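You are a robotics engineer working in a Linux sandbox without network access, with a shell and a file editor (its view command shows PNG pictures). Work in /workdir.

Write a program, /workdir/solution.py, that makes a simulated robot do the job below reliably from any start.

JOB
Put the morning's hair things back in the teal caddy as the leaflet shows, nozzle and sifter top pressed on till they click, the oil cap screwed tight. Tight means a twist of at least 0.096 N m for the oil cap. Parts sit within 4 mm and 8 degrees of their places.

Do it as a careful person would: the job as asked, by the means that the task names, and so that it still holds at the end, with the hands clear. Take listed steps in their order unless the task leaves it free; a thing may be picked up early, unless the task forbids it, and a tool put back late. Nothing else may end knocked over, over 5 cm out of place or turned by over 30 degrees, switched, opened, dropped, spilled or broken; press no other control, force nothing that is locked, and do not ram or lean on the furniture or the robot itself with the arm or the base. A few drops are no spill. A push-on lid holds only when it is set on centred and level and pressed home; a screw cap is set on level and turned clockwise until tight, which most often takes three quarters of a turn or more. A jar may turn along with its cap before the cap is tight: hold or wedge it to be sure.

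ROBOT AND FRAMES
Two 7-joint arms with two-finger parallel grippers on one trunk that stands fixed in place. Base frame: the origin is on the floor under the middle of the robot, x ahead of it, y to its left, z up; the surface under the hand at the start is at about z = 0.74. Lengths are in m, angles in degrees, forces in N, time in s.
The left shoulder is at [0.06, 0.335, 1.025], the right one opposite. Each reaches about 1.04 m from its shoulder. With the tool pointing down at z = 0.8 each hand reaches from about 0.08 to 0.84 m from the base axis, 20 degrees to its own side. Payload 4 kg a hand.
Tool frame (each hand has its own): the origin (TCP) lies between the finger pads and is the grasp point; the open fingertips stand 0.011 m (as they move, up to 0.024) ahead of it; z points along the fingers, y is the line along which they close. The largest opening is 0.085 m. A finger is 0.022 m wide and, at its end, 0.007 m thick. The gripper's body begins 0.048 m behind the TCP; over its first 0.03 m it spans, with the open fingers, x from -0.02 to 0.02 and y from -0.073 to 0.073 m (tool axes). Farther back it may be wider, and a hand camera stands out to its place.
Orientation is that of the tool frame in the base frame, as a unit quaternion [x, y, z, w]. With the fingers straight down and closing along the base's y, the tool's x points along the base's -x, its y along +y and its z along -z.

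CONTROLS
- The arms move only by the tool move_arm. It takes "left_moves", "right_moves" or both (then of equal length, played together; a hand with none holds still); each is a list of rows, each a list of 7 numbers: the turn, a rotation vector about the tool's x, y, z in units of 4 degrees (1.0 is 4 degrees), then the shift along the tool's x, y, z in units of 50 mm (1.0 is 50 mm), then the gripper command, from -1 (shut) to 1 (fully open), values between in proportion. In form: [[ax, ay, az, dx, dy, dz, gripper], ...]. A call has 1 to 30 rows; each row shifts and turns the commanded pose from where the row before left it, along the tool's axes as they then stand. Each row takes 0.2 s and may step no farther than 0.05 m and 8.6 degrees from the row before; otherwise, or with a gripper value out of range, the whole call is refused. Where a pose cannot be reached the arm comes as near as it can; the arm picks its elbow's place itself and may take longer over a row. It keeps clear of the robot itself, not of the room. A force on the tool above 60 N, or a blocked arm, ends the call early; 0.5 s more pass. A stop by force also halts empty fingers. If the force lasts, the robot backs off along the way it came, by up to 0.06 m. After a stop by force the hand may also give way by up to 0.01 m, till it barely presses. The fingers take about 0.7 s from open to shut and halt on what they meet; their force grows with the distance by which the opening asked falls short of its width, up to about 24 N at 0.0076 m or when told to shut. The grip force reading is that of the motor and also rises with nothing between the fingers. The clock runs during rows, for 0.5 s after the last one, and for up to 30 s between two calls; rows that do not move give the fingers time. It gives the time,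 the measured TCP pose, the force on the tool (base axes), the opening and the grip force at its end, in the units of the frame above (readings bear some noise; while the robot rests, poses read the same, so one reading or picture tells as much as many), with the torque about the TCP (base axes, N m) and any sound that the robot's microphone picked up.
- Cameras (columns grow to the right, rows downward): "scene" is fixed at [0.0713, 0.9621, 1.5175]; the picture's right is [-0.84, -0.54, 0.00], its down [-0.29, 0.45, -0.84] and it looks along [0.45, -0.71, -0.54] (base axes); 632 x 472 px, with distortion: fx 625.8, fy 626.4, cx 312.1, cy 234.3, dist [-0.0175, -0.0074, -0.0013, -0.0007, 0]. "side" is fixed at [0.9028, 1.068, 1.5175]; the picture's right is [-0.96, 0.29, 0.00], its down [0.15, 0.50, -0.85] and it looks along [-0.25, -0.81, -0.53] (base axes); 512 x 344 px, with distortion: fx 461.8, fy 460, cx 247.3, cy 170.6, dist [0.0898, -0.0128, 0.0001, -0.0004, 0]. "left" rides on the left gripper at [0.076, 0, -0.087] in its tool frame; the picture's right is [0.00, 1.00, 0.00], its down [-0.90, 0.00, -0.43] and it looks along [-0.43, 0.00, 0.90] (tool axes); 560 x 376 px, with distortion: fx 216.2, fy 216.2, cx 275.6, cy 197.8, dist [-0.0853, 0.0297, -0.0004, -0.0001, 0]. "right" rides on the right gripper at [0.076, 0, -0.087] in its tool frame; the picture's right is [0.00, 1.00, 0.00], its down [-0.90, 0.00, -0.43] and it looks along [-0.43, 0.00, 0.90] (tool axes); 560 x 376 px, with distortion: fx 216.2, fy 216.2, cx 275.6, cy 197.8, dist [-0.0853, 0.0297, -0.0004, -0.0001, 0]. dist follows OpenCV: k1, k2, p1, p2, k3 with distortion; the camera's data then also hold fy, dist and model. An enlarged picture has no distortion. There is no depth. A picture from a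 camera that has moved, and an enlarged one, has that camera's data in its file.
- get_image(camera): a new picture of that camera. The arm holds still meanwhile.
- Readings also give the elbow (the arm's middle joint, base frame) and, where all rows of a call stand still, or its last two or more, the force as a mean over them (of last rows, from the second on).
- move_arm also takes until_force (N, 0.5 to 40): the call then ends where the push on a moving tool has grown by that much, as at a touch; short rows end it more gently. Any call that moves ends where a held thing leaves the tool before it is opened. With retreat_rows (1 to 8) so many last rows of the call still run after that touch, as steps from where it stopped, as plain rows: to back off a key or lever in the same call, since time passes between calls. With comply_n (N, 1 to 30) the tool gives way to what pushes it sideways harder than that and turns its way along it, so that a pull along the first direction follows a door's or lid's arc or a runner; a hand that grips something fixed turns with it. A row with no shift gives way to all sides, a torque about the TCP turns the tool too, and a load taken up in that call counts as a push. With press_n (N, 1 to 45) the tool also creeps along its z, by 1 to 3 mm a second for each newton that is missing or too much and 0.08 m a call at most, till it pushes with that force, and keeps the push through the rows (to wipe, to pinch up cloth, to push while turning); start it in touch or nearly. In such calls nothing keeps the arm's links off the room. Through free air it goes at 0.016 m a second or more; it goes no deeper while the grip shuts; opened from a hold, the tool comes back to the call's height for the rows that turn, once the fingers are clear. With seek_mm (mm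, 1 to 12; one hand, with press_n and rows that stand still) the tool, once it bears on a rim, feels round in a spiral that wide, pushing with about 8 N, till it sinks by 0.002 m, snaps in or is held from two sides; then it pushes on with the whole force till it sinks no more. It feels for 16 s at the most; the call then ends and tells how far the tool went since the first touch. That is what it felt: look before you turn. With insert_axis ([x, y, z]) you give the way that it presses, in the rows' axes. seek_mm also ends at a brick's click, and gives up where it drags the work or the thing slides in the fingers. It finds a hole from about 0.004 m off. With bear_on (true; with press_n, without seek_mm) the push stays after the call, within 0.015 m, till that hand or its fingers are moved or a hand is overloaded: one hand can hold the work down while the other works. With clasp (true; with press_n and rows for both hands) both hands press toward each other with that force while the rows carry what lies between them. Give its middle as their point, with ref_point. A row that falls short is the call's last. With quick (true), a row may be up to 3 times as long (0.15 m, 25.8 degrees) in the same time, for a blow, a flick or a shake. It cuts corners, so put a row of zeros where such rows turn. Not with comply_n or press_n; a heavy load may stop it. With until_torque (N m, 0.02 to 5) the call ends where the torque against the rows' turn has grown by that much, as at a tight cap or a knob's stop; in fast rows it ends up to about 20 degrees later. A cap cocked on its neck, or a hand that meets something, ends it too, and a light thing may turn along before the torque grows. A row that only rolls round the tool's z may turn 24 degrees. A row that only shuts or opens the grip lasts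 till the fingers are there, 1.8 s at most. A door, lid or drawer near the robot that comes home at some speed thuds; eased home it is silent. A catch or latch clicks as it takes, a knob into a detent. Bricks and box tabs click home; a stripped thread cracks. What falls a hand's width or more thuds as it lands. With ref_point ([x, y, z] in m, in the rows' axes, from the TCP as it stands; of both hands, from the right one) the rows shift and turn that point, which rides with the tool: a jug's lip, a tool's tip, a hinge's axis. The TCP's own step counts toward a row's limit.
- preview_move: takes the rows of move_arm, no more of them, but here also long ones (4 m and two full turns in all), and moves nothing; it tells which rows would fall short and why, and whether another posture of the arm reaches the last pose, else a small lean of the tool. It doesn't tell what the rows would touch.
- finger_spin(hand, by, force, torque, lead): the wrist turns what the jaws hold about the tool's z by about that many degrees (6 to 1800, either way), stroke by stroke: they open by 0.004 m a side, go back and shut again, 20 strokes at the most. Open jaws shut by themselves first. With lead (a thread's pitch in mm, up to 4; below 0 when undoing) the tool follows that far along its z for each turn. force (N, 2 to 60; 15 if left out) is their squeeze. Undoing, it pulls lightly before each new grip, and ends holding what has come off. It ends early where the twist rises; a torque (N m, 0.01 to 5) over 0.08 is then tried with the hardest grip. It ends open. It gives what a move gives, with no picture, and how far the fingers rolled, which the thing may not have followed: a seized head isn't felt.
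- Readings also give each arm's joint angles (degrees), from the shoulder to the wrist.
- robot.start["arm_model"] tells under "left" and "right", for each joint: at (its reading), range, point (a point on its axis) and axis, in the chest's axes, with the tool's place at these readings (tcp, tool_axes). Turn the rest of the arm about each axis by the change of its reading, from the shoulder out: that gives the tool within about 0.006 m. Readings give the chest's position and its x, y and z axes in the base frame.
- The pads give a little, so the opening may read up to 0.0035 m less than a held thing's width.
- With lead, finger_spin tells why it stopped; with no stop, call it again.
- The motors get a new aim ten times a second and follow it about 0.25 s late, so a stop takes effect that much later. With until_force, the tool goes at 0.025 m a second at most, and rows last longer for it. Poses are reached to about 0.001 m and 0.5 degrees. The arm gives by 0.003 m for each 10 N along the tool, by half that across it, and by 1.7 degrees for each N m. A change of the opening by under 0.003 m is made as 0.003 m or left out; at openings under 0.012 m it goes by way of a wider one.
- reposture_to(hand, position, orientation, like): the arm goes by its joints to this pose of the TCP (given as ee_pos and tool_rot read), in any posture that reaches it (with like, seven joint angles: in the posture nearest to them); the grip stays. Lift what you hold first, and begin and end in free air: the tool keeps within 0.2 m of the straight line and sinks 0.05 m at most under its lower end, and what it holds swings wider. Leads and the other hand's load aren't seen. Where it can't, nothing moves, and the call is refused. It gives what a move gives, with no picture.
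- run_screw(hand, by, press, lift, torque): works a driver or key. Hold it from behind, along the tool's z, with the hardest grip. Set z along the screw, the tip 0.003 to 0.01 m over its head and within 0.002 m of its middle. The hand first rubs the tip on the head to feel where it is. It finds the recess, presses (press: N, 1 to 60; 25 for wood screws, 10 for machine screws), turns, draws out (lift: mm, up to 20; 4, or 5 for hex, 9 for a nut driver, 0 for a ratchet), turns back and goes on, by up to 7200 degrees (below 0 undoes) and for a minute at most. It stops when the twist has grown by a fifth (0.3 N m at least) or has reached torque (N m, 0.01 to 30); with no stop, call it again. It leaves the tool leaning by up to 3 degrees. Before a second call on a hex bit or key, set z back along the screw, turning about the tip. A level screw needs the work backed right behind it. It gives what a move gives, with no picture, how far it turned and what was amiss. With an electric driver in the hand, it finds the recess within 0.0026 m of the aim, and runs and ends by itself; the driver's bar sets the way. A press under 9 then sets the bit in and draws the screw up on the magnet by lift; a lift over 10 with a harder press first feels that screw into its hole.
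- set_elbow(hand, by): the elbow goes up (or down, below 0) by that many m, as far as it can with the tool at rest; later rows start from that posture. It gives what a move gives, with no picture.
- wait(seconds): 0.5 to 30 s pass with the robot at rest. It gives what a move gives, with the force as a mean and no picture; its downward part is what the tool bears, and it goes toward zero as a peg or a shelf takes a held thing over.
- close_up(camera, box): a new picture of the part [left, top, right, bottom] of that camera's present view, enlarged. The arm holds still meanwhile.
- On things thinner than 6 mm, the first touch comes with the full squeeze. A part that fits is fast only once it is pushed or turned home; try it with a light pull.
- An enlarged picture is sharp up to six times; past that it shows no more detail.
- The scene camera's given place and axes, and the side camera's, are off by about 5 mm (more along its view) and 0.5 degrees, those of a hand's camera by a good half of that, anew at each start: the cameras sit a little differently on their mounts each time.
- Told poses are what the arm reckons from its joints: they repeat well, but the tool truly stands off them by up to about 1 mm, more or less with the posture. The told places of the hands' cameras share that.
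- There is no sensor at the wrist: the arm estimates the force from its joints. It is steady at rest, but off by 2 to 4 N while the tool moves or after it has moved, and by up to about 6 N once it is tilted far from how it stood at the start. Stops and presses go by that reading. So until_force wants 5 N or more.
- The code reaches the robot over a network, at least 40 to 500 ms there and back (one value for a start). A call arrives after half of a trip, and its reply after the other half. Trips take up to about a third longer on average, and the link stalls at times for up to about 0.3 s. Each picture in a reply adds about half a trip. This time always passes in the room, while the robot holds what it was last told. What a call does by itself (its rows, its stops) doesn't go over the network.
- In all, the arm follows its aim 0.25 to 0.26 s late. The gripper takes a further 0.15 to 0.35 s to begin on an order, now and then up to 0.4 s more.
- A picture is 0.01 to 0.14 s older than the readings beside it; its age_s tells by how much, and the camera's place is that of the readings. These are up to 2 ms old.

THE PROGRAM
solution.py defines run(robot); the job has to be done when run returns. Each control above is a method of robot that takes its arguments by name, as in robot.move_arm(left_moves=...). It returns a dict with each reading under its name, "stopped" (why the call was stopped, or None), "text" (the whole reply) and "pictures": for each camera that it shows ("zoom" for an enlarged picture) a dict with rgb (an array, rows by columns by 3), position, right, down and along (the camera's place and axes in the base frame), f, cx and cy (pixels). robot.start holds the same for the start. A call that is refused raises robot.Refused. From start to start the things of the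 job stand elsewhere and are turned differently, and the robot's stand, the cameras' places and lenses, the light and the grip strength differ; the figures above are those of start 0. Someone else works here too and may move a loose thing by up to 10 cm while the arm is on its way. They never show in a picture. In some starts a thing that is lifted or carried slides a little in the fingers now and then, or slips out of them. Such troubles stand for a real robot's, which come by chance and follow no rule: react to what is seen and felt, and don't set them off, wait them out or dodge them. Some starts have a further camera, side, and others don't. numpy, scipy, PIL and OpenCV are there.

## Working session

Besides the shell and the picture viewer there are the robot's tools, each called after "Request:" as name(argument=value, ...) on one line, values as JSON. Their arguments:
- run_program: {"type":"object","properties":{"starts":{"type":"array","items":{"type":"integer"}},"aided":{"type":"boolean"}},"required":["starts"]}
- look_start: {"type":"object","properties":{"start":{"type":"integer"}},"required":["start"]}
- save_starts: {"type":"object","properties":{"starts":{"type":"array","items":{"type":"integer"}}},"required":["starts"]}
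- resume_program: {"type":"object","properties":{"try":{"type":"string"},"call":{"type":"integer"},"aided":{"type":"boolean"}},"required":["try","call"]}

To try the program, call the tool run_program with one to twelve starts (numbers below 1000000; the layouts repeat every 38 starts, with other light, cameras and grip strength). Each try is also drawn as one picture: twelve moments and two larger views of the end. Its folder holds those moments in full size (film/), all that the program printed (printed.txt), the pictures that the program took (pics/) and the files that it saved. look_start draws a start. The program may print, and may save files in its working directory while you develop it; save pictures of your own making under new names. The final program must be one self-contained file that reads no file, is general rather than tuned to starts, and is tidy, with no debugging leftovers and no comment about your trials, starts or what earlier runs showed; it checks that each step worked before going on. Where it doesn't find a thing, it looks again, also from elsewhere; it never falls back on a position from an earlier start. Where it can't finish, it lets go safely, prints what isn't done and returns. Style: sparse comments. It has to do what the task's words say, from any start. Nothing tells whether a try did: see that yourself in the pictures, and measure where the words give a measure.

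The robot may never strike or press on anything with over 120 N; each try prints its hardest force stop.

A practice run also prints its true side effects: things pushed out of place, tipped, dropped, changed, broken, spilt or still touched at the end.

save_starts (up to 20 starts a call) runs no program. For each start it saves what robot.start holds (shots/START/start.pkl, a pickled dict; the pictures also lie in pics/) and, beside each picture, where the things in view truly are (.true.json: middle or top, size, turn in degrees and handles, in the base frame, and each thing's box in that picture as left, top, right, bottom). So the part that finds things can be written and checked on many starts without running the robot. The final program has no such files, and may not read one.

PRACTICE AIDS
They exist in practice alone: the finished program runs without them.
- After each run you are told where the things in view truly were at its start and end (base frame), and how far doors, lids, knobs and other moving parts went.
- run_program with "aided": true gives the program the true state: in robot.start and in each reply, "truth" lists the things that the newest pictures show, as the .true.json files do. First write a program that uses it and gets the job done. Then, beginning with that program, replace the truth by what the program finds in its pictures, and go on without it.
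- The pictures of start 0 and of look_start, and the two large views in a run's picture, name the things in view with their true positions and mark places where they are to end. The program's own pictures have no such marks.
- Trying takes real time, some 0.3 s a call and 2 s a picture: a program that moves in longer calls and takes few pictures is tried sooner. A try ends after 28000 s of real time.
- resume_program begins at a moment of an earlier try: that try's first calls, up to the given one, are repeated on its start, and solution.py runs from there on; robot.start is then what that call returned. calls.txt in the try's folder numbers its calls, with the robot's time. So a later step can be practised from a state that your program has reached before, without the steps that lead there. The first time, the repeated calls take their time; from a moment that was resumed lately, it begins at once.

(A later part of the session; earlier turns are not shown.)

View /workdir/tmp/sc0.png

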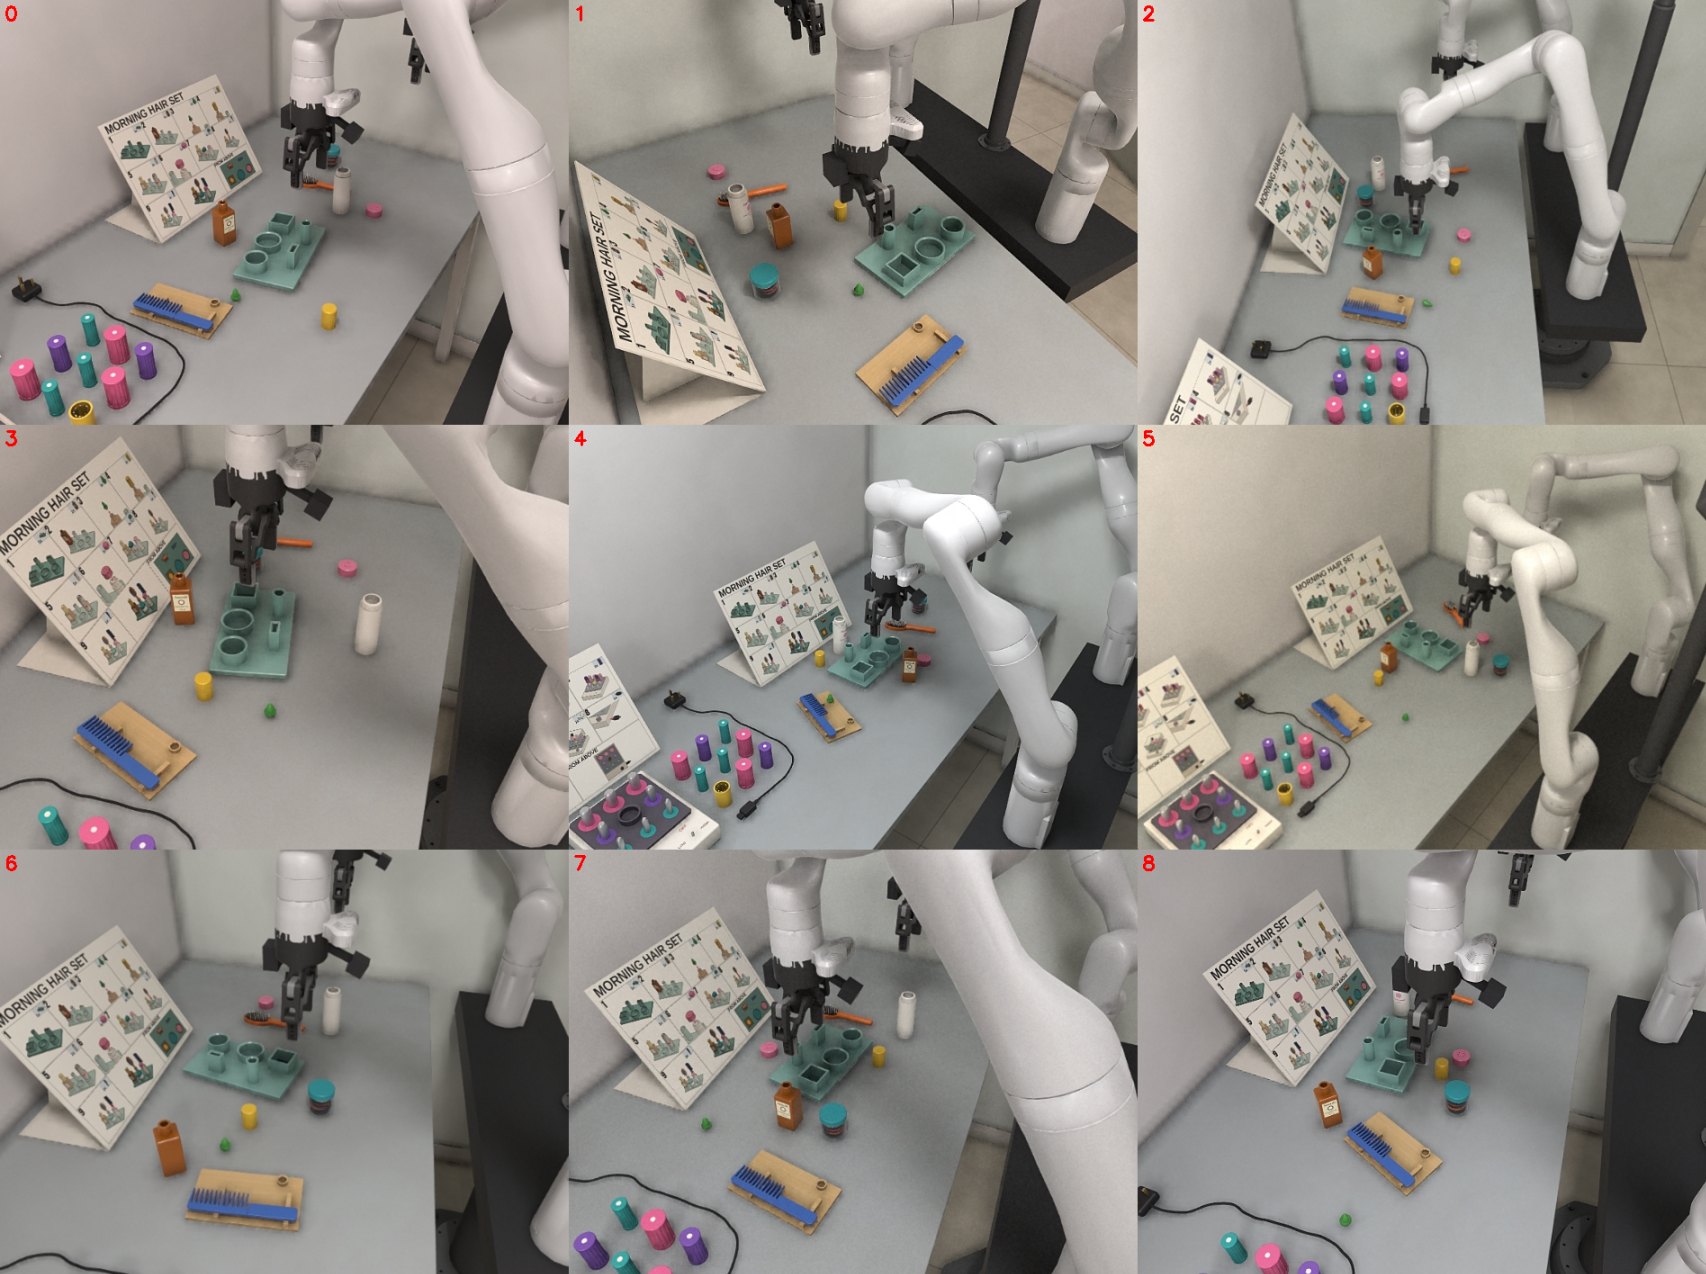

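```bash
cd /workdir; cat > tools_t.py <<'EOF'
import json,glob,pickle,numpy as np
def truth(s):
    d={}
    for f in glob.glob(f'/workdir/shots/{s}/pics/*.true.json'):
        for t in json.load(open(f))['things']: d[t['name']]=t
    return d
def start(s): return pickle.load(open(f'/workdir/shots/{s}/start.pkl','rb'))
EOF
python3 - <<'EOF'
from tools_t import *
T={s:truth(s) for s in range(38)}
allnames=sorted({n for d in T.values() for n in d})
for n in allnames:
    L=[(s,T[s][n]) for s in T if n in T[s]]
    if 'size' not in L[0][1]: print(n,len(L),L[0][1]); continue
    c=np.array([t['centre'] for s,t in L]); sz=np.array([t['size'] for s,t in L])
    print(n,len(L),c.min(0),c.max(0),'size',sz.min(0),sz.max(0),'tilt',sorted({t['tilt'] for s,t in L}))
ns=['hair care caddy','coconut oil bottle','dripper nozzle','oil cap','powder shaker','sifter top','hair band jar','small hairbrush','wide-tooth comb','wooden rest']
print('  '+' | '.join(f'{n[-17:]:17s}' for n in ns))
for s in T:
    print(f'{s:2d}',' | '.join((f"{T[s][n]['centre'][0]*1000:3.0f} {T[s][n]['centre'][1]*1000:4.0f} {T[s][n]['yaw']:4.0f}"+(f" {T[s][n]['centre'][2]*1000:3.0f} {T[s][n]['tilt']:3d}" if 'nozz' in n else '')) if n in T[s] else '   -   ' for n in ns))
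for s in T:
    st=start(s); print(s,st['left_ee_pos'],st['right_ee_pos'],list(st['pictures']),st['pictures']['scene']['position'],st['pictures']['scene']['rgb'].shape,st['pictures']['left']['rgb'].shape,st['pictures']['left']['f'],st['chest position'], st['left_joint angles'][6],st['right_joint angles'][6])
EOF
```

```text
caddy leaflet 8 [ 0.843 -0.043  0.873] [0.92  0.157 0.873] size [0.42  0.193 0.265] [0.42  0.193 0.265] tilt [0]
coconut oil bottle 38 [ 0.369 -0.056  0.794] [0.816 0.339 0.794] size [0.04  0.04  0.108] [0.04  0.04  0.108] tilt [0]
dripper nozzle 38 [ 0.392 -0.123  0.748] [0.79  0.446 0.76 ] size [0.02  0.02  0.029] [0.02  0.02  0.029] tilt [0, 110]
hair band jar 38 [ 0.386 -0.405  0.769] [0.806 0.171 0.769] size [0.054 0.054 0.058] [0.054 0.054 0.058] tilt [0]
hair care caddy 38 [ 0.371 -0.098  0.774] [0.747 0.246 0.774] size [0.24  0.14  0.069] [0.24  0.14  0.069] tilt [0]
heater lead 18 {'name': 'heater lead', 'centre': [0.631, 0.575, 0.743], 'corners': [[0.49, 0.571, 0.742], [0.878, 0.59, 0.749], [0.878, 0.59, 0.749], [0.476, 0.711, 0.748]], 'top_z': 0.749, 'box': [395, 95, 567, 283]}
large heated roller 19 [0.538 0.46  0.771] [0.708 0.68  0.771] size [0.038 0.038 0.062] [0.038 0.038 0.062] tilt [0]
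medium heated roller 22 [0.538 0.41  0.771] [0.638 0.61  0.771] size [0.031 0.031 0.062] [0.031 0.031 0.062] tilt [0]
oil cap 38 [ 0.359 -0.143  0.762] [0.791 0.361 0.762] size [0.03  0.03  0.044] [0.03  0.03  0.044] tilt [0]
powder shaker 38 [ 0.349 -0.403  0.798] [0.814 0.211 0.798] size [0.042 0.042 0.117] [0.042 0.042 0.117] tilt [0]
sifter top 38 [ 0.391 -0.466  0.75 ] [0.776 0.205 0.75 ] size [0.042 0.042 0.02 ] [0.042 0.042 0.02 ] tilt [0]
small hairbrush 38 [ 0.461 -0.398  0.752] [ 0.754 -0.104  0.752] size [0.046 0.025 0.17 ] [0.046 0.025 0.17 ] tilt [90]
small heated roller 9 [0.608 0.41  0.771] [0.728 0.68  0.771] size [0.025 0.025 0.062] [0.025 0.025 0.062] tilt [0]
wide-tooth comb 38 [0.462 0.231 0.759] [0.762 0.484 0.759] size [0.04  0.006 0.175] [0.04  0.006 0.175] tilt [90]
wooden rest 34 [0.45  0.208 0.748] [0.705 0.441 0.748] size [0.1   0.18  0.016] [0.1   0.18  0.016] tilt [0]
  hair care caddy   | oconut oil bottle | dripper nozzle    | oil cap           | powder shaker     | sifter top        | hair band jar     | small hairbrush   | wide-tooth comb   | wooden rest      
 0 627   87  102 | 769  115   74 | 623  270  124 754   0 | 427  232  159 | 601 -155   78 | 522 -184   13 | 740 -357   13 | 700 -231  -85 | 691  378  -81 | 694  355  -81
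 1 371  223 -165 | 614   58   90 | 537  263  113 754   0 | 464   53  141 | 670  -25 -132 | 664 -246   91 | 693  171  -42 | 615 -122 -100 | 526  461  -78 | 531  439  -78
 2 623  164  -10 | 646  316  -37 | 487  419   64 748 110 | 416  293  142 | 675  -60 -133 | 391  158  -76 | 706   25  176 | 461 -139  -73 | 624  458 -100 | 620  436 -100
 3 561   75  103 | 708   80 -159 | 469  261   97 754   0 | 590  254   35 | 349   49  -37 | 436 -177   42 | 641 -122  -29 | 619 -235  -81 | 660  414 -110 | 652  392 -110
 4 673   20  -90 | 531   24 -150 | 649  243 -166 760   0 | 784  118   32 | 778   24  -93 | 535  -70  -79 | 697 -318   72 | 664 -206  -71 | 632  308 -113 | 623  287 -113
 5 732  -53   -3 | 754  102  176 | 573  246  -80 754   0 | 736  174  -52 | 537  -50   71 | 590 -209  -35 | 461 -103 -162 | 754 -276 -123 | 735  379  -99 |    -   
 6 661   40  -10 | 697  339  126 | 622  276  -48 754   0 | 596  206   53 | 497 -164  -34 | 690 -249  -96 | 471  129   79 | 645 -159  -98 | 548  396  -83 | 550  373  -83
 7 611  -98  -97 | 590  102  179 | 740  181 -132 754   0 | 489 -143 -101 | 469 -280   -7 | 747  -78   88 | 498   90  -27 | 644 -284  -91 | 525  272  -97 | 522  249  -97
 8 671  -28  -90 | 719  204 -134 | 589  398  -89 754   0 | 539    3  -88 | 711 -190 -180 | 510  -59  144 | 481   84  178 | 623 -295  -99 | 579  255 -114 | 569  235 -114
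 9 659   14  -21 | 500  267  -82 | 767  247  169 754   0 | 486   89  -21 | 588 -403   58 | 633 -140  -92 | 400 -119 -135 | 627 -255 -113 | 630  343  -91 | 629  320  -91
10 598   23  -29 | 386   73   10 | 527  246  157 754   0 | 641  236   -7 | 683 -136   98 | 505 -151  150 | 386  -47   69 | 521 -259 -112 | 529  364  -95 | 527  341  -95
11 698  246  -91 | 613  -28  -90 | 596   31  -31 754   0 | 530  361   -1 | 454   70  -98 | 722 -252   33 | 715   59   61 | 566 -145  -80 | 638  484  -80 |    -   
12 496   36  130 | 663   72    1 | 575  289  162 754   0 | 569  232  179 | 733  125   19 | 569 -213  -40 | 714 -148   81 | 733 -257  -77 | 708  344  -94 | 705  321  -94
13 485  -92   42 | 515  119  104 | 731  189  161 760   0 | 429   95  -91 | 714  -42 -162 | 619 -452  150 | 520 -295   94 | 672 -362  -81 | 657  231  -86 | 658  208  -86
14 583   29  -92 | 702   -4  134 | 690   82   -3 754   0 | 359  157  -30 | 565 -338  -93 | 439   30   17 | 435 -129   -7 | 552 -252  -91 | 566  266  -81 | 569  243  -81
15 559   12    6 | 778  152   88 | 728  174  -85 754   0 | 676  136   15 | 763 -352  125 | 515 -136  -93 | 806 -147   -5 | 673 -164  -60 | 615  375  -95 | 612  352  -95
16 629  111  -94 | 631  292   29 | 395  251  119 754   0 | 494   42  161 | 758   68  -63 | 496  205  -67 | 745 -144 -176 | 600 -167  -71 | 649  428  -88 | 649  405  -88
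17 538  156  -56 | 721  225  165 | 732  292   66 754   0 | 495  361  170 | 472 -127  -17 | 589 -126  117 | 740 -313  174 | 679 -226  -92 | 667  404  -94 | 665  381  -94
18 660  -47   97 | 512   31   53 | 517 -123  -59 754   0 | 791  -41   15 | 782   65   95 | 747 -466  -10 | 482  -53  165 | 656 -341  -98 | 670  250 -123 |    -   
19 653  -25  146 | 434  -56   51 | 533  170  -34 754   0 | 393  100  130 | 603 -284  104 | 458 -232  175 | 757 -378  111 | 602 -398  -89 | 574  288  -92 | 573  265  -92
20 679  -70  -98 | 816  -50 -176 | 508  -66 -125 754   0 | 610  102   95 | 538 -155  144 | 530   40   45 | 435 -172  -79 | 753 -298 -104 | 592  231  -90 | 591  208  -90
21 560  102  -83 | 691  227  111 | 430  181  -50 754   0 | 392  121  -81 | 688  -48   86 | 446  -83   20 | 564 -204  -47 | 708 -191  -88 | 571  382  -73 | 577  360  -73
22 644   32  -88 | 512  214  -52 | 694  197 -134 754   0 | 496    5   64 | 694 -210  160 | 761  -16 -173 | 503  -67   87 | 533 -228  -75 | 680  330 -102 | 675  308 -102
23 500   -4    1 | 724  159 -137 | 469  174  -96 754   0 | 679  -43  143 | 578 -219   17 | 454 -170 -103 | 725 -139 -130 | 485 -362  -75 | 500  334  -84 | 502  311  -84
24 747  107   94 | 650  336  170 | 784  293   97 754   0 | 582  298   74 | 629    0   86 | 513  116   88 | 509    7 -107 | 642 -104  -67 | 657  454  -86 | 658  431  -86
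25 624   71  -77 | 701  277  108 | 758  165  130 754   0 | 554  304 -114 | 741 -128  119 | 576 -170  -98 | 785    2  148 | 630 -261 -102 | 762  435  -94 |    -   
26 497  -64 -101 | 725   32   73 | 509  331   72 754   0 | 607  193 -166 | 635  123  -63 | 636 -102   81 | 712  -62   95 | 534 -321 -124 | 669  392  -94 | 667  369  -94
27 508   59 -105 | 696  151   58 | 392  235  144 754   0 | 664  -29 -176 | 650 -149 -160 | 651   44 -163 | 439 -124  -90 | 526 -270 -117 | 627  344 -123 | 614  325 -123
28 660  -18  -97 | 514  149    0 | 721  147  -81 754   0 | 478   73 -124 | 814   77  -14 | 703 -397   29 | 504  -78  178 | 723 -261  -70 | 683  353  -98 | 679  331  -98
29 444    5  164 | 663  117  -16 | 511  242 -171 754   0 | 783   43  -86 | 752  211   84 | 776 -142   50 | 705   31   78 | 590 -260  -99 | 563  427  -90 | 563  404  -90
30 498  135 -166 | 404  306  -87 | 649  446  174 760   0 | 693  122   62 | 684 -273   61 | 725 -100 -157 | 562  -52 -116 | 575 -136  -83 | 571  445  -52 | 585  427  -52
31 437  137   89 | 610  206  -78 | 547  109 -153 754   0 | 555  281 -165 | 604  -28  153 | 462  -82   62 | 667   68   64 | 587 -184  -80 | 528  430 -100 | 523  408 -100
32 573   70  -90 | 701  173  130 | 434  174  -42 754   0 | 444  296 -129 | 701   42  -34 | 502 -121 -112 | 438  105   98 | 638 -196 -103 | 674  404 -113 | 665  383 -113
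33 567   33  -89 | 369  277  -47 | 704  239    7 754   0 | 688   14  -36 | 465 -158   99 | 413  136  -59 | 690  -59   82 | 607 -222  -59 | 561  408  -85 | 563  385  -85
34 711   26 -122 | 511  -54   82 | 790  261  110 754   0 | 744  229  -79 | 699 -364   93 | 578 -175 -160 | 793 -202  -29 | 677 -285  -93 | 611  333  -85 | 612  310  -85
35 636  140  -89 | 428  189 -113 | 774  335   12 754   0 | 784   93 -101 | 698  -79 -142 | 766   10  -37 | 445  -58   88 | 701 -165  -93 | 683  464  -80 | 686  441  -80
36 659   21 -170 | 437  131  152 | 641  205   35 754   0 | 523 -106  112 | 591 -161  129 | 489 -252  126 | 605 -405  -77 | 623 -311  -86 | 586  322  -85 | 588  300  -85
37 525   73    6 | 666  228 -161 | 413  219 -141 754   0 | 700  125 -137 | 577  -55  -17 | 710   44   37 | 436 -108 -152 | 595 -155 -110 | 462  389 -120 | 450  369 -120
0 [0.5186, 0.1634, 1.0186] [0.4716, -0.2705, 1.0923] ['scene', 'right', 'left', 'side'] [0.0713 0.9621 1.5175] (472, 632, 3) (376, 560, 3) 216.2 [-0.0, 0.0, 1.0246] 149.6 145.1
1 [0.5542, 0.2942, 0.99] [0.4393, -0.1346, 1.085] ['scene', 'right', 'left', 'side'] [0.8256 0.7537 1.4842] (472, 632, 3) (376, 560, 3) 216.2 [0.0001, 0.0, 1.0249] 149.3 143.3
2 [0.5165, 0.3553, 1.0083] [0.4514, -0.0878, 1.0782] ['scene', 'right', 'left', 'side'] [0.4403 1.3567 1.9774] (472, 632, 3) (376, 560, 3) 216.2 [0.0001, 0.0001, 1.0248] -161.3 142.4
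3 [0.4958, 0.2224, 1.0243] [0.5111, -0.1847, 1.0491] ['scene', 'right', 'left', 'side'] [0.2773 0.8358 1.4761] (472, 632, 3) (376, 560, 3) 216.2 [-0.0001, 0.0001, 1.025] 135.1 144.9
4 [0.5041, 0.2024, 1.0321] [0.4846, -0.246, 1.0154] ['scene', 'right', 'left', 'side'] [-0.0908  1.17    1.7549] (472, 632, 3) (376, 560, 3) 216.2 [-0.0, -0.0, 1.0249] 144.4 143.6
5 [0.4491, 0.0975, 1.0893] [0.5038, -0.2959, 1.0394] ['scene', 'right', 'left', 'side'] [-0.1416  1.1436  1.9547] (472, 632, 3) (376, 560, 3) 216.2 [0.0001, -0.0001, 1.0249] 142.0 149.5
6 [0.5009, 0.2112, 1.0001] [0.4978, -0.2186, 1.0397] ['scene', 'right', 'left', 'side'] [0.3835 0.8073 1.3733] (472, 632, 3) (376, 560, 3) 216.2 [-0.0, 0.0, 1.025] 149.9 140.3
7 [0.5303, 0.1188, 0.9994] [0.4727, -0.2678, 1.0081] ['scene', 'right', 'left', 'side'] [0.2265 0.6406 1.4411] (472, 632, 3) (376, 560, 3) 216.2 [-0.0001, 0.0001, 1.0249] 143.3 133.0
8 [0.4985, 0.2145, 1.0403] [0.4635, -0.2838, 1.064] ['scene', 'right', 'left', 'side'] [0.3502 0.6959 1.4859] (472, 632, 3) (376, 560, 3) 216.2 [-0.0001, -0.0002, 1.0249] 150.4 140.4
9 [0.4429, 0.1246, 1.0715] [0.4511, -0.3039, 1.0908] ['scene', 'right', 'left', 'side'] [0.4324 0.6571 1.4705] (472, 632, 3) (376, 560, 3) 216.2 [0.0001, 0.0002, 1.0249] 138.1 145.1
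10 [0.4441, 0.1204, 1.0455] [0.4815, -0.253, 1.0694] ['scene', 'right', 'left', 'side'] [0.7855 0.5909 1.5162] (472, 632, 3) (376, 560, 3) 216.2 [-0.0, 0.0, 1.0247] 142.6 138.5
11 [0.4249, 0.1763, 1.0687] [0.5182, -0.1622, 1.0376] ['scene', 'right', 'left', 'side'] [-0.0857  0.9319  1.7385] (472, 632, 3) (376, 560, 3) 216.2 [0.0001, 0.0001, 1.0247] 150.6 144.3
12 [0.4941, 0.2277, 1.0259] [0.4946, -0.2253, 0.9855] ['scene', 'right', 'left', 'side'] [0.2731 0.8298 1.8749] (472, 632, 3) (376, 560, 3) 216.2 [-0.0, -0.0002, 1.0248] 156.1 139.0
13 [0.4549, 0.0682, 1.0412] [0.4695, -0.2739, 1.0375] ['scene', 'right', 'left', 'side'] [0.2916 0.6184 1.3608] (472, 632, 3) (376, 560, 3) 216.2 [-0.0001, 0.0001, 1.0248] 129.6 136.5
14 [0.429, 0.1652, 1.0601] [0.4747, -0.2655, 1.047] ['scene', 'right', 'left', 'side'] [0.667  0.7578 1.808 ] (472, 632, 3) (376, 560, 3) 216.2 [-0.0001, 0.0001, 1.0249] 145.8 137.8
15 [0.5316, 0.1126, 1.0181] [0.5092, -0.2672, 1.0371] ['scene', 'right', 'left', 'side'] [0.5159 0.7467 1.4239] (472, 632, 3) (376, 560, 3) 216.2 [-0.0, -0.0001, 1.0248] 142.1 149.9
16 [0.4705, 0.272, 1.0461] [0.5323, -0.1085, 1.0131] ['scene', 'right', 'left', 'side'] [0.795  0.7132 1.4877] (472, 632, 3) (376, 560, 3) 216.2 [0.0001, 0.0, 1.0249] 126.7 141.3
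17 [0.4789, 0.2572, 0.9932] [0.424, -0.1774, 1.0731] ['scene', 'right', 'left', 'side'] [0.672  0.7021 1.5663] (472, 632, 3) (376, 560, 3) 216.2 [0.0, -0.0, 1.0249] 144.0 144.5
18 [0.3746, 0.0353, 1.0551] [0.4635, -0.2841, 1.0522] ['scene', 'right', 'left', 'side'] [0.1692 0.8175 1.7461] (472, 632, 3) (376, 560, 3) 216.2 [-0.0, -0.0001, 1.0247] 135.6 138.5
19 [0.4535, 0.0763, 1.084] [0.5066, -0.4295, 1.0282] ['scene', 'right', 'left', 'side'] [0.9176 0.4942 1.5215] (472, 632, 3) (376, 560, 3) 216.2 [-0.0001, 0.0001, 1.0248] 140.2 -143.8
20 [0.5175, 0.1655, 1.0268] [0.4934, -0.3863, 1.0526] ['scene', 'right', 'left', 'side'] [0.8609 0.6262 1.8814] (472, 632, 3) (376, 560, 3) 216.2 [-0.0001, -0.0001, 1.0248] 144.0 -154.2
21 [0.4925, 0.2307, 1.0316] [0.4371, -0.1444, 1.0572] ['scene', 'right', 'left', 'side'] [0.2033 1.0662 1.6783] (472, 632, 3) (376, 560, 3) 216.2 [-0.0001, 0.0002, 1.025] 149.6 141.5
22 [0.5217, 0.1518, 0.9897] [0.5025, -0.2077, 1.025] ['scene', 'right', 'left', 'side'] [0.7334 0.5493 1.5632] (472, 632, 3) (376, 560, 3) 216.2 [-0.0002, -0.0001, 1.0249] 143.4 140.4
23 [0.5267, 0.1345, 1.0003] [0.4737, -0.2669, 1.0265] ['scene', 'right', 'left', 'side'] [0.8239 0.8955 1.6669] (472, 632, 3) (376, 560, 3) 216.2 [-0.0, -0.0, 1.0247] 141.7 135.1
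24 [0.5108, 0.3639, 1.0434] [0.5311, -0.1168, 1.0019] ['scene', 'right', 'left', 'side'] [0.9255 0.7442 1.4818] (472, 632, 3) (376, 560, 3) 216.2 [0.0001, -0.0, 1.0248] -162.6 141.4
25 [0.4398, 0.1337, 1.0784] [0.472, -0.2681, 1.0875] ['scene', 'right', 'left', 'side'] [0.2934 0.7382 1.41  ] (472, 632, 3) (376, 560, 3) 216.2 [0.0002, 0.0001, 1.0249] 139.2 144.2
26 [0.4976, 0.2187, 1.044] [0.4065, -0.2133, 1.09] ['scene', 'right', 'left', 'side'] [0.8161 0.4589 1.6542] (472, 632, 3) (376, 560, 3) 216.2 [0.0001, -0.0001, 1.0247] 154.0 140.5
27 [0.5194, 0.158, 1.0076] [0.437, -0.1424, 1.0524] ['scene', 'right', 'left', 'side'] [0.0429 1.035  1.512 ] (472, 632, 3) (376, 560, 3) 216.2 [0.0, -0.0, 1.0249] 143.8 141.9
28 [0.5322, 0.1085, 0.9906] [0.5449, -0.354, 0.993] ['scene', 'right', 'left', 'side'] [0.6423 0.6749 1.4901] (472, 632, 3) (376, 560, 3) 216.2 [-0.0, 0.0, 1.0247] 141.7 -154.2
29 [0.4929, 0.2281, 0.9854] [0.4135, -0.2007, 1.0764] ['scene', 'right', 'left', 'side'] [0.8635 0.6686 1.4806] (472, 632, 3) (376, 560, 3) 216.2 [0.0, 0.0001, 1.0248] 149.9 137.8
30 [0.4798, 0.2549, 1.0735] [0.5259, -0.1354, 1.0043] ['scene', 'right', 'left', 'side'] [0.5475 0.735  1.5792] (472, 632, 3) (376, 560, 3) 216.2 [0.0001, -0.0001, 1.0247] 151.5 140.7
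31 [0.4285, 0.1673, 1.0639] [0.4322, -0.1576, 1.0597] ['scene', 'right', 'left', 'side'] [0.5892 0.7767 1.4928] (472, 632, 3) (376, 560, 3) 216.2 [-0.0001, 0.0001, 1.0249] 145.6 142.2
32 [0.4933, 0.2282, 1.0535] [0.4868, -0.2419, 1.0686] ['scene', 'right', 'left', 'side'] [ 0.1251 -0.3114  1.6446] (472, 632, 3) (376, 560, 3) 216.2 [0.0, 0.0001, 1.0248] 159.8 142.2
33 [0.4727, 0.2687, 1.0158] [0.5101, -0.1885, 1.0407] ['scene', 'right', 'left', 'side'] [0.3606 0.8354 1.3811] (472, 632, 3) (376, 560, 3) 216.2 [0.0001, -0.0, 1.0248] 147.8 143.7
34 [0.4423, 0.1276, 1.0796] [0.4485, -0.3068, 1.0503] ['scene', 'right', 'left', 'side'] [0.3169 0.8814 1.692 ] (472, 632, 3) (376, 560, 3) 216.2 [-0.0001, 0.0001, 1.0245] 145.5 138.2
35 [0.459, 0.2905, 1.071] [0.5096, -0.1914, 1.0146] ['scene', 'right', 'left', 'side'] [0.4042 0.7409 1.533 ] (472, 632, 3) (376, 560, 3) 216.2 [0.0002, 0.0001, 1.0248] 127.3 141.7
36 [0.4355, 0.1487, 1.0622] [0.47, -0.2739, 1.0252] ['scene', 'right', 'left', 'side'] [0.4098 0.7137 1.3423] (472, 632, 3) (376, 560, 3) 216.2 [0.0, -0.0001, 1.0247] 140.6 134.9
37 [0.482, 0.2509, 1.0083] [0.4429, -0.1241, 1.0675] ['scene', 'right', 'left', 'side'] [0.2774 0.8197 1.4079] (472, 632, 3) (376, 560, 3) 216.2 [0.0, 0.0002, 1.0247] 158.9 140.1
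```

View /workdir/tmp/sc9.png

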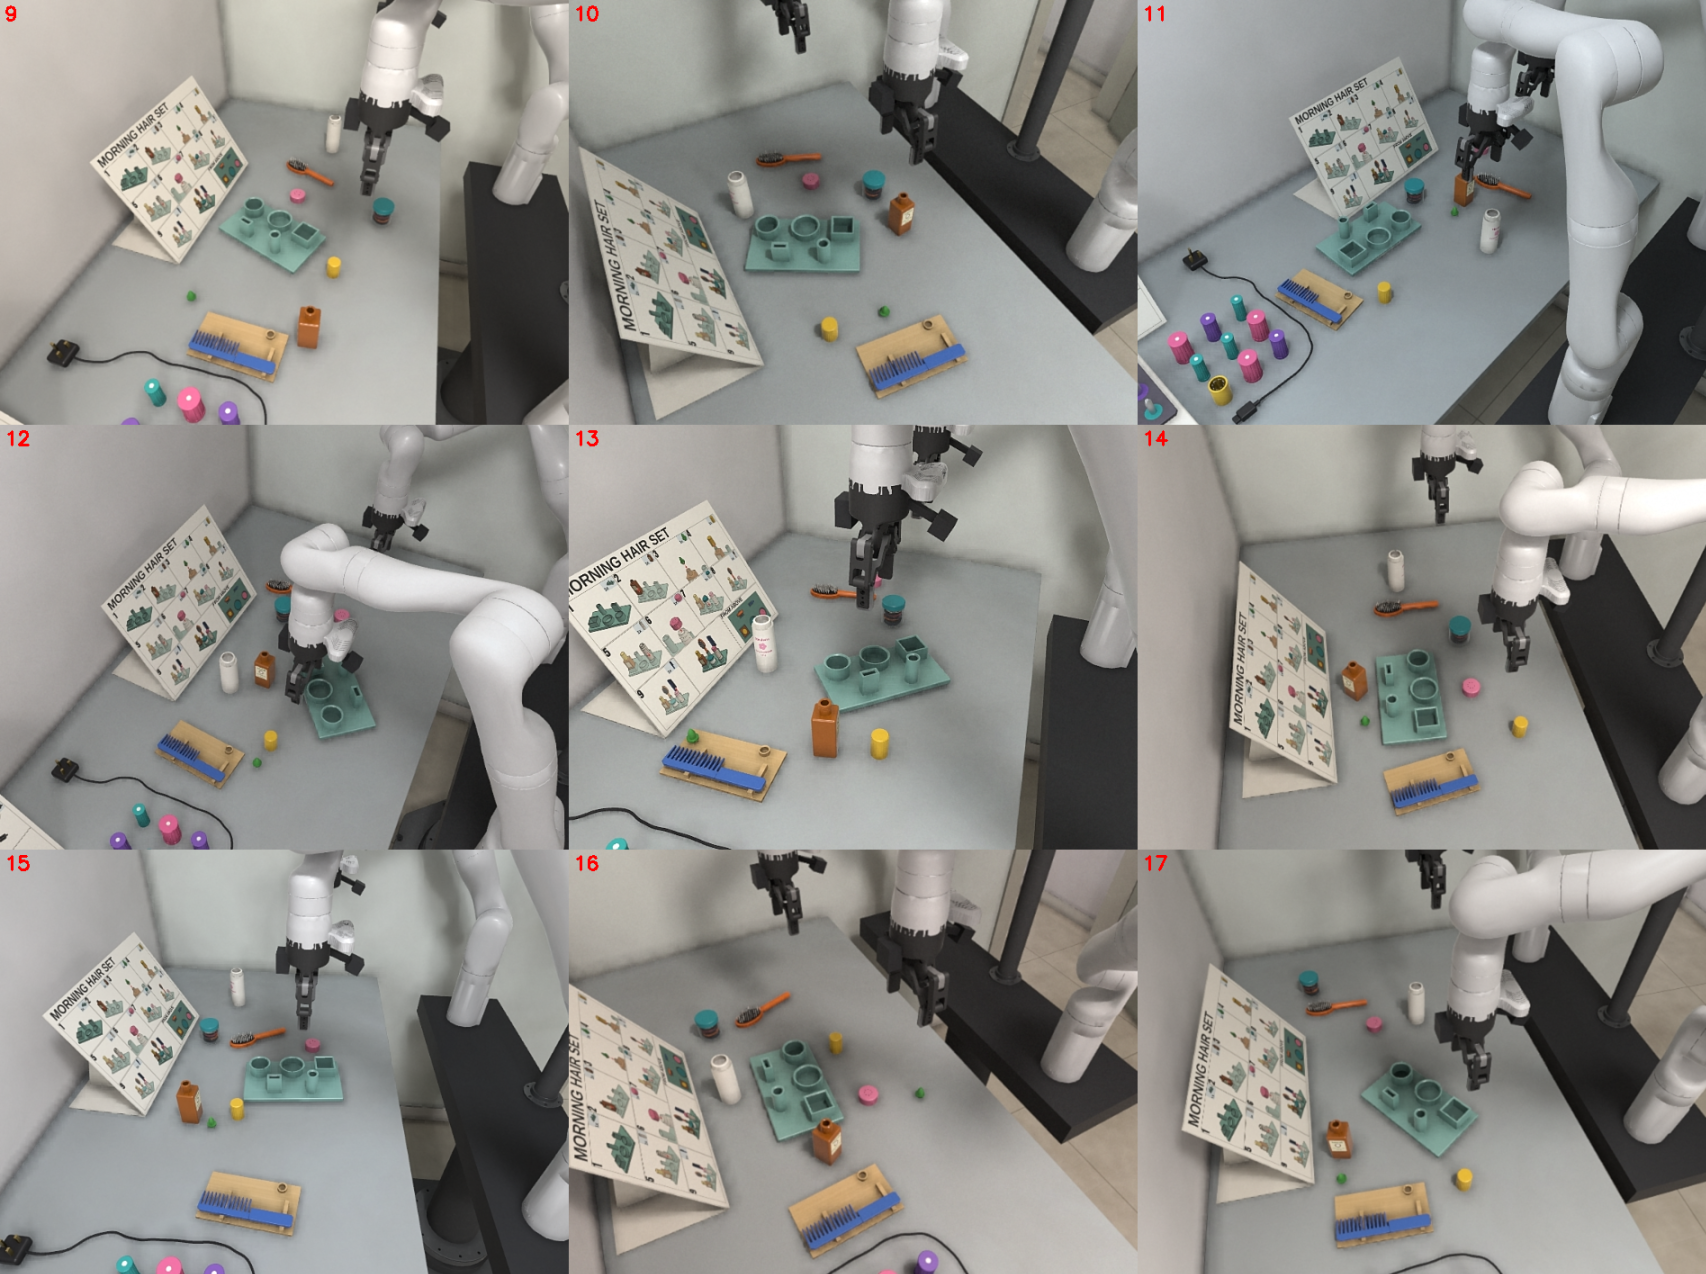

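View /workdir/tmp/sc27.png

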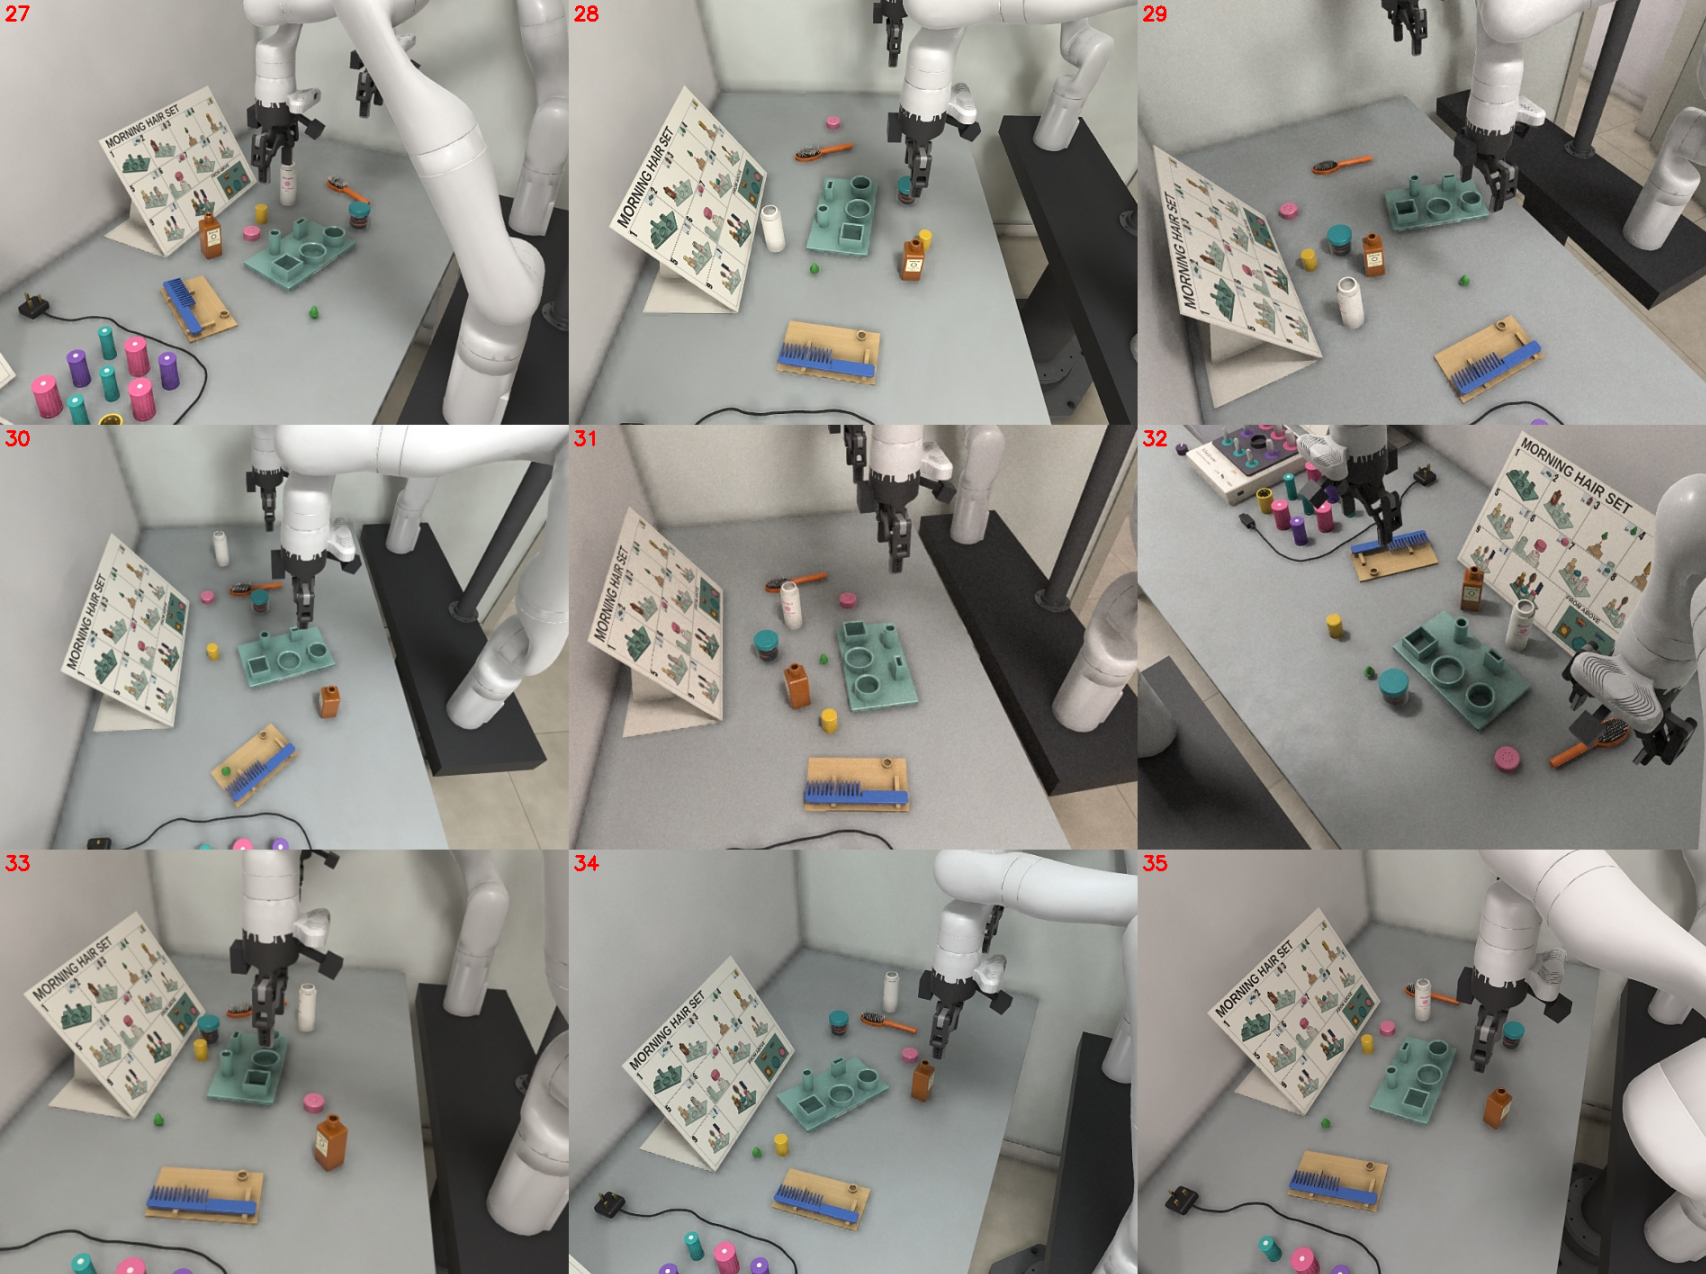

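```bash
cd /workdir; mkdir -p dev; cat > dev/ex.py <<'EOF'
import numpy as np, time, pickle, os
from scipy.spatial.transform import Rotation as Rot
def down(yaw=0.0, pitch=0.0):
    R=np.array([[-1,0,0],[0,1,0],[0,0,-1.]])
    return Rot.from_euler('z',yaw,degrees=True).as_matrix()@R@Rot.from_euler('y',pitch,degrees=True).as_matrix()
class Ex:
    def __init__(s,robot):
        s.robot=robot; s.r=robot.start; s.g={'left':1.0,'right':1.0}; s.log=[]
    def pose(s,h): return np.array(s.r[h+'_ee_pos']), Rot.from_quat(s.r[h+'_tool_rot']).as_matrix()
    def rows(s,h,p,R,step=0.04,ang=8.0,g=None):
        p0,R0=s.pose(h); rv=Rot.from_matrix(R0.T@R).as_rotvec()
        n=max(1,int(np.ceil(max(np.linalg.norm(p-p0)/step,np.degrees(np.linalg.norm(rv))/ang))))
        out=[]; Rk=R0
        for k in range(n):
            out.append(list(np.degrees(rv)/n/4)+list(Rk.T@(p-p0)/n/0.05)+[s.g[h]])
            Rk=Rk@Rot.from_rotvec(rv/n).as_matrix()
        return [[float(v) for v in r] for r in out]
    def go(s,h,p,R=None,step=0.04,ang=8.0,quiet=False,**kw):
        p=np.array(p,float)
        if R is None: R=s.pose(h)[1]
        rows=s.rows(h,p,R,step,ang); t=time.time()
        for k in range(0,len(rows),30):
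            s.r=s.robot.move_arm(**{h+'_moves':rows[k:k+30]},**kw)
            if s.r['stopped']: break
        q,Q=s.pose(h)
        if not quiet: print(h,'go',p.round(4),'err mm',((q-p)*1000).round(1),'deg',np.degrees(Rot.from_matrix(Q@R.T).as_rotvec()).round(2),'q',s.r[h+'_joint angles'],'F',s.r[h+'_force'],'stop',s.r['stopped'],'t',s.r['time_s'],'real %.1f'%(time.time()-t),list(s.r['pictures']))
        return s.r
    def grip(s,h,g):
        s.g[h]=g; s.r=s.robot.move_arm(**{h+'_moves':[[0,0,0,0,0,0,g]]})
        print('grip',g,s.r[h+'_opening'],s.r[h+'_gripper_force'],s.r[h+'_force'],s.r['time_s'])
    def pic(s,cam,box=None,name=None):
        t=time.time()
        r=s.robot.get_image(camera=cam) if box is None else s.robot.close_up(camera=cam,box=[int(b) for b in box])
        p=dict(r['pictures'][cam if box is None else 'zoom'])
        p['cam']=cam; p['name']=name; p['state']={k:v for k,v in s.r.items() if k not in('pictures','text')}; p['truth']=r.get('truth')
        s.log.append(p); pickle.dump(s.log,open('log.pkl','wb'))
        print('pic',len(s.log)-1,cam,name,p['rgb'].shape,p['f'],'real %.1f'%(time.time()-t),list(r.keys())[:6])
        return p
    def aim(s,h,pt,rad):
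        p,R=s.pose(h); c=p+R@[0.076,0,-0.087]; d=R.T@(np.array(pt)-c)
        z=d@[-0.4294,0,0.9032]; u=d[1]/z; v=d@[-0.9032,0,-0.4294]/z
        r2=u*u+v*v; k=1-0.0853*r2+0.0297*r2*r2
        u=275.6+216.2*u*k; v=197.8+216.2*v*k; w=216.2*rad/z
        return [max(0,u-w*1.49),max(0,v-w),min(560,u+w*1.49),min(376,v+w)]
    def look(s,h,pt,yaw,dist,rad,pitch=0,name=None):
        R=down(yaw,pitch); c=np.array(pt)-dist*(R@[-0.4294,0,0.9032])+R@[0.9032,0,0.4294]*(-0.0)
        p=c-R@[0.076,0,-0.087]
        s.go(h,p,R)
        return s.pic(h,s.aim(h,pt,rad),name)
EOF
cat > solution.py <<'EOF'
import sys,os; sys.path.insert(0,'/workdir/dev')
from ex import *
def run(robot):
    print(os.getcwd(), os.cpu_count())
    e=Ex(robot)
    r=e.go('left',[0.55,0.1,1.0],down(0)); print(r['text'])
    r=robot.preview_move(left_moves=[[0,0,20,0,0,0,1],[0,0,20,0,0,0,1]]); print(r)
    r=robot.preview_move(left_moves=[[0,0,-20,0,0,0,1],[0,0,-20,0,0,0,1]]); print(r)
    e.pic('left')
    C=[0.627,0.087,0.775]
    for yaw in (0,45,100,160):
        e.look('left',C,yaw,0.27,0.12,name='caddy')
    e.look('left',C,100,0.27,0.12,pitch=25,name='caddy')
    e.look('left',C,10,0.27,0.12,pitch=25,name='caddy')
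    e.look('left',C,10,0.3,0.12,pitch=-20,name='caddy')
    e.pic('left')
    e.pic('scene')
EOF
```

```text
(no output)
```

Request:
run_program(starts=[0], aided=true)

```text
start 0: the program ran to its end; ended at 18 s after 20 calls; force stops 0; side effects: none; picture: runs/004_start0/film.png
truly, at the start (base frame, m): hair care caddy middle [0.627, 0.087, 0.774], turned 102.0 degrees; coconut oil bottle middle [0.769, 0.115, 0.794], turned 74.0 degrees; powder shaker middle [0.601, -0.155, 0.798], turned 78.0 degrees; hair band jar middle [0.74, -0.357, 0.769], turned 13.0 degrees; small hairbrush middle [0.7, -0.231, 0.752], turned -85.0 degrees; wide-tooth comb middle [0.691, 0.378, 0.759], turned -81.0 degrees; dripper nozzle middle [0.623, 0.27, 0.754], turned 124.0 degrees; oil cap middle [0.427, 0.232, 0.762], turned 159.0 degrees; sifter top middle [0.522, -0.184, 0.75], turned 13.0 degrees; wooden rest middle [0.694, 0.355, 0.748], turned -81.0 degrees; medium heated roller middle [0.638, 0.51, 0.771], turned 90.0 degrees
truly, at the end (base frame, m): hair care caddy middle [0.627, 0.087, 0.774], turned 102.0 degrees; coconut oil bottle middle [0.769, 0.115, 0.794], turned 74.0 degrees; powder shaker middle [0.601, -0.155, 0.798], turned 78.0 degrees; hair band jar middle [0.74, -0.357, 0.769], turned 13.0 degrees; small hairbrush middle [0.7, -0.231, 0.752], turned -85.0 degrees; wide-tooth comb middle [0.691, 0.378, 0.759], turned -81.0 degrees; dripper nozzle middle [0.623, 0.27, 0.754], turned 124.0 degrees; oil cap middle [0.427, 0.232, 0.762], turned 159.0 degrees; sifter top middle [0.522, -0.184, 0.75], turned 13.0 degrees; wooden rest middle [0.694, 0.355, 0.748], turned -81.0 degrees
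1.0, 'tilt': 0, 'foot_top_z': [0.74, 0.756]}], 'pictures': {}}
pic 0 left None (376, 560, 3) 216.2 real 1.2 ['stopped', 'text', 'taken', 'truth', 'pictures']
left go [0.5871 0.087  0.9319] err mm [ 0.2 -1.   0.9] deg [0. 0. 0.] q [12.9, 44.5, -24.8, 65.0, 17.8, 74.0, 143.8] F [-1.3, 2.4, -0.2] stop None t 2.5 real 0.9 []
pic 1 left caddy (375, 560, 3) 403.7 real 0.9 ['stopped', 'text', '1.87 times; it has an f, cx and cy of its own', 'truth', 'pictures']
left go [0.5988 0.0588 0.9319] err mm [-0.4 -0.1 -1.8] deg [-0.21 -0.09  0.18] q [20.1, 46.2, -14.5, 59.5, 10.6, 75.4, 101.8] F [-0.5, 2.4, -0.3] stop None t 4.6 real 1.2 []
pic 2 left caddy (375, 560, 3) 401.1 real 1.0 ['stopped', 'text', '1.86 times; it has an f, cx and cy of its own', 'truth', 'pictures']
left go [0.6339 0.0477 0.9319] err mm [-0.  -0.3  0. ] deg [-0.1   0.24 -0.18] q [25.1, 51.6, -2.8, 46.6, 2.1, 81.9, 53.1] F [0.1, 1.8, 0.5] stop None t 6.9 real 1.7 []
pic 3 left caddy (375, 560, 3) 403.9 real 1.5 ['stopped', 'text', '1.87 times; it has an f, cx and cy of its own', 'truth', 'pictures']
left go [0.6645 0.0733 0.9319] err mm [0.2 0.8 0.7] deg [ 0.09 -0.13 -0.04] q [26.2, 54.5, 10.7, 40.5, -8.6, 85.4, 0.7] F [-0.7, 0.7, 0.9] stop None t 9.4 real 1.9 []
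pic 4 left caddy (375, 560, 3) 403.7 real 0.9 ['stopped', 'text', '1.87 times; it has an f, cx and cy of its own', 'truth', 'pictures']
left go [0.6218 0.1166 0.934 ] err mm [ 0.4 -0.5  0.3] deg [ 0.   -0.21 -0.06] q [-0.9, 40.2, -17.6, 77.0, -14.5, 55.3, 75.7] F [-1.4, 0.6, 1.2] stop None t 12.1 real 1.9 []
pic 5 left caddy (375, 560, 3) 403.9 real 1.4 ['stopped', 'text', '1.87 times; it has an f, cx and cy of its own', 'truth', 'pictures']
left go [0.6566 0.0922 0.934 ] err mm [-10.8   7.    0.1] deg [-0.29  0.09 25.84] q [11.2, 72.7, -24.0, 7.1, 2.0, 115.9, 123.3] F [-0.4, 1.5, 0.7] stop None t 14.9 real 1.9 []
pic 6 left caddy (375, 560, 3) 402.3 real 0.9 ['stopped', 'text', '1.86 times; it has an f, cx and cy of its own', 'truth', 'pictures']
left go [0.5162 0.0675 0.9298] err mm [ 0.3  0.8 -0.3] deg [ 0.17 -0.21 -0.3 ] q [28.0, 28.1, -15.2, 97.4, 32.0, 46.5, 109.1] F [-0.3, 0.7, 0.8] stop None t 17.6 real 1.9 []
pic 7 left caddy (375, 560, 3) 451.4 real 1.4 ['stopped', 'text', '2.09 times; it has an f, cx and cy of its own', 'truth', 'pictures']
pic 8 left None (376, 560, 3) 216.2 real 1.3 ['stopped', 'text', 'taken', 'truth', 'pictures']
pic 9 scene None (472, 632, 3) 625.8 real 1.0 ['stopped', 'text', 'taken', 'truth', 'pictures']
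```

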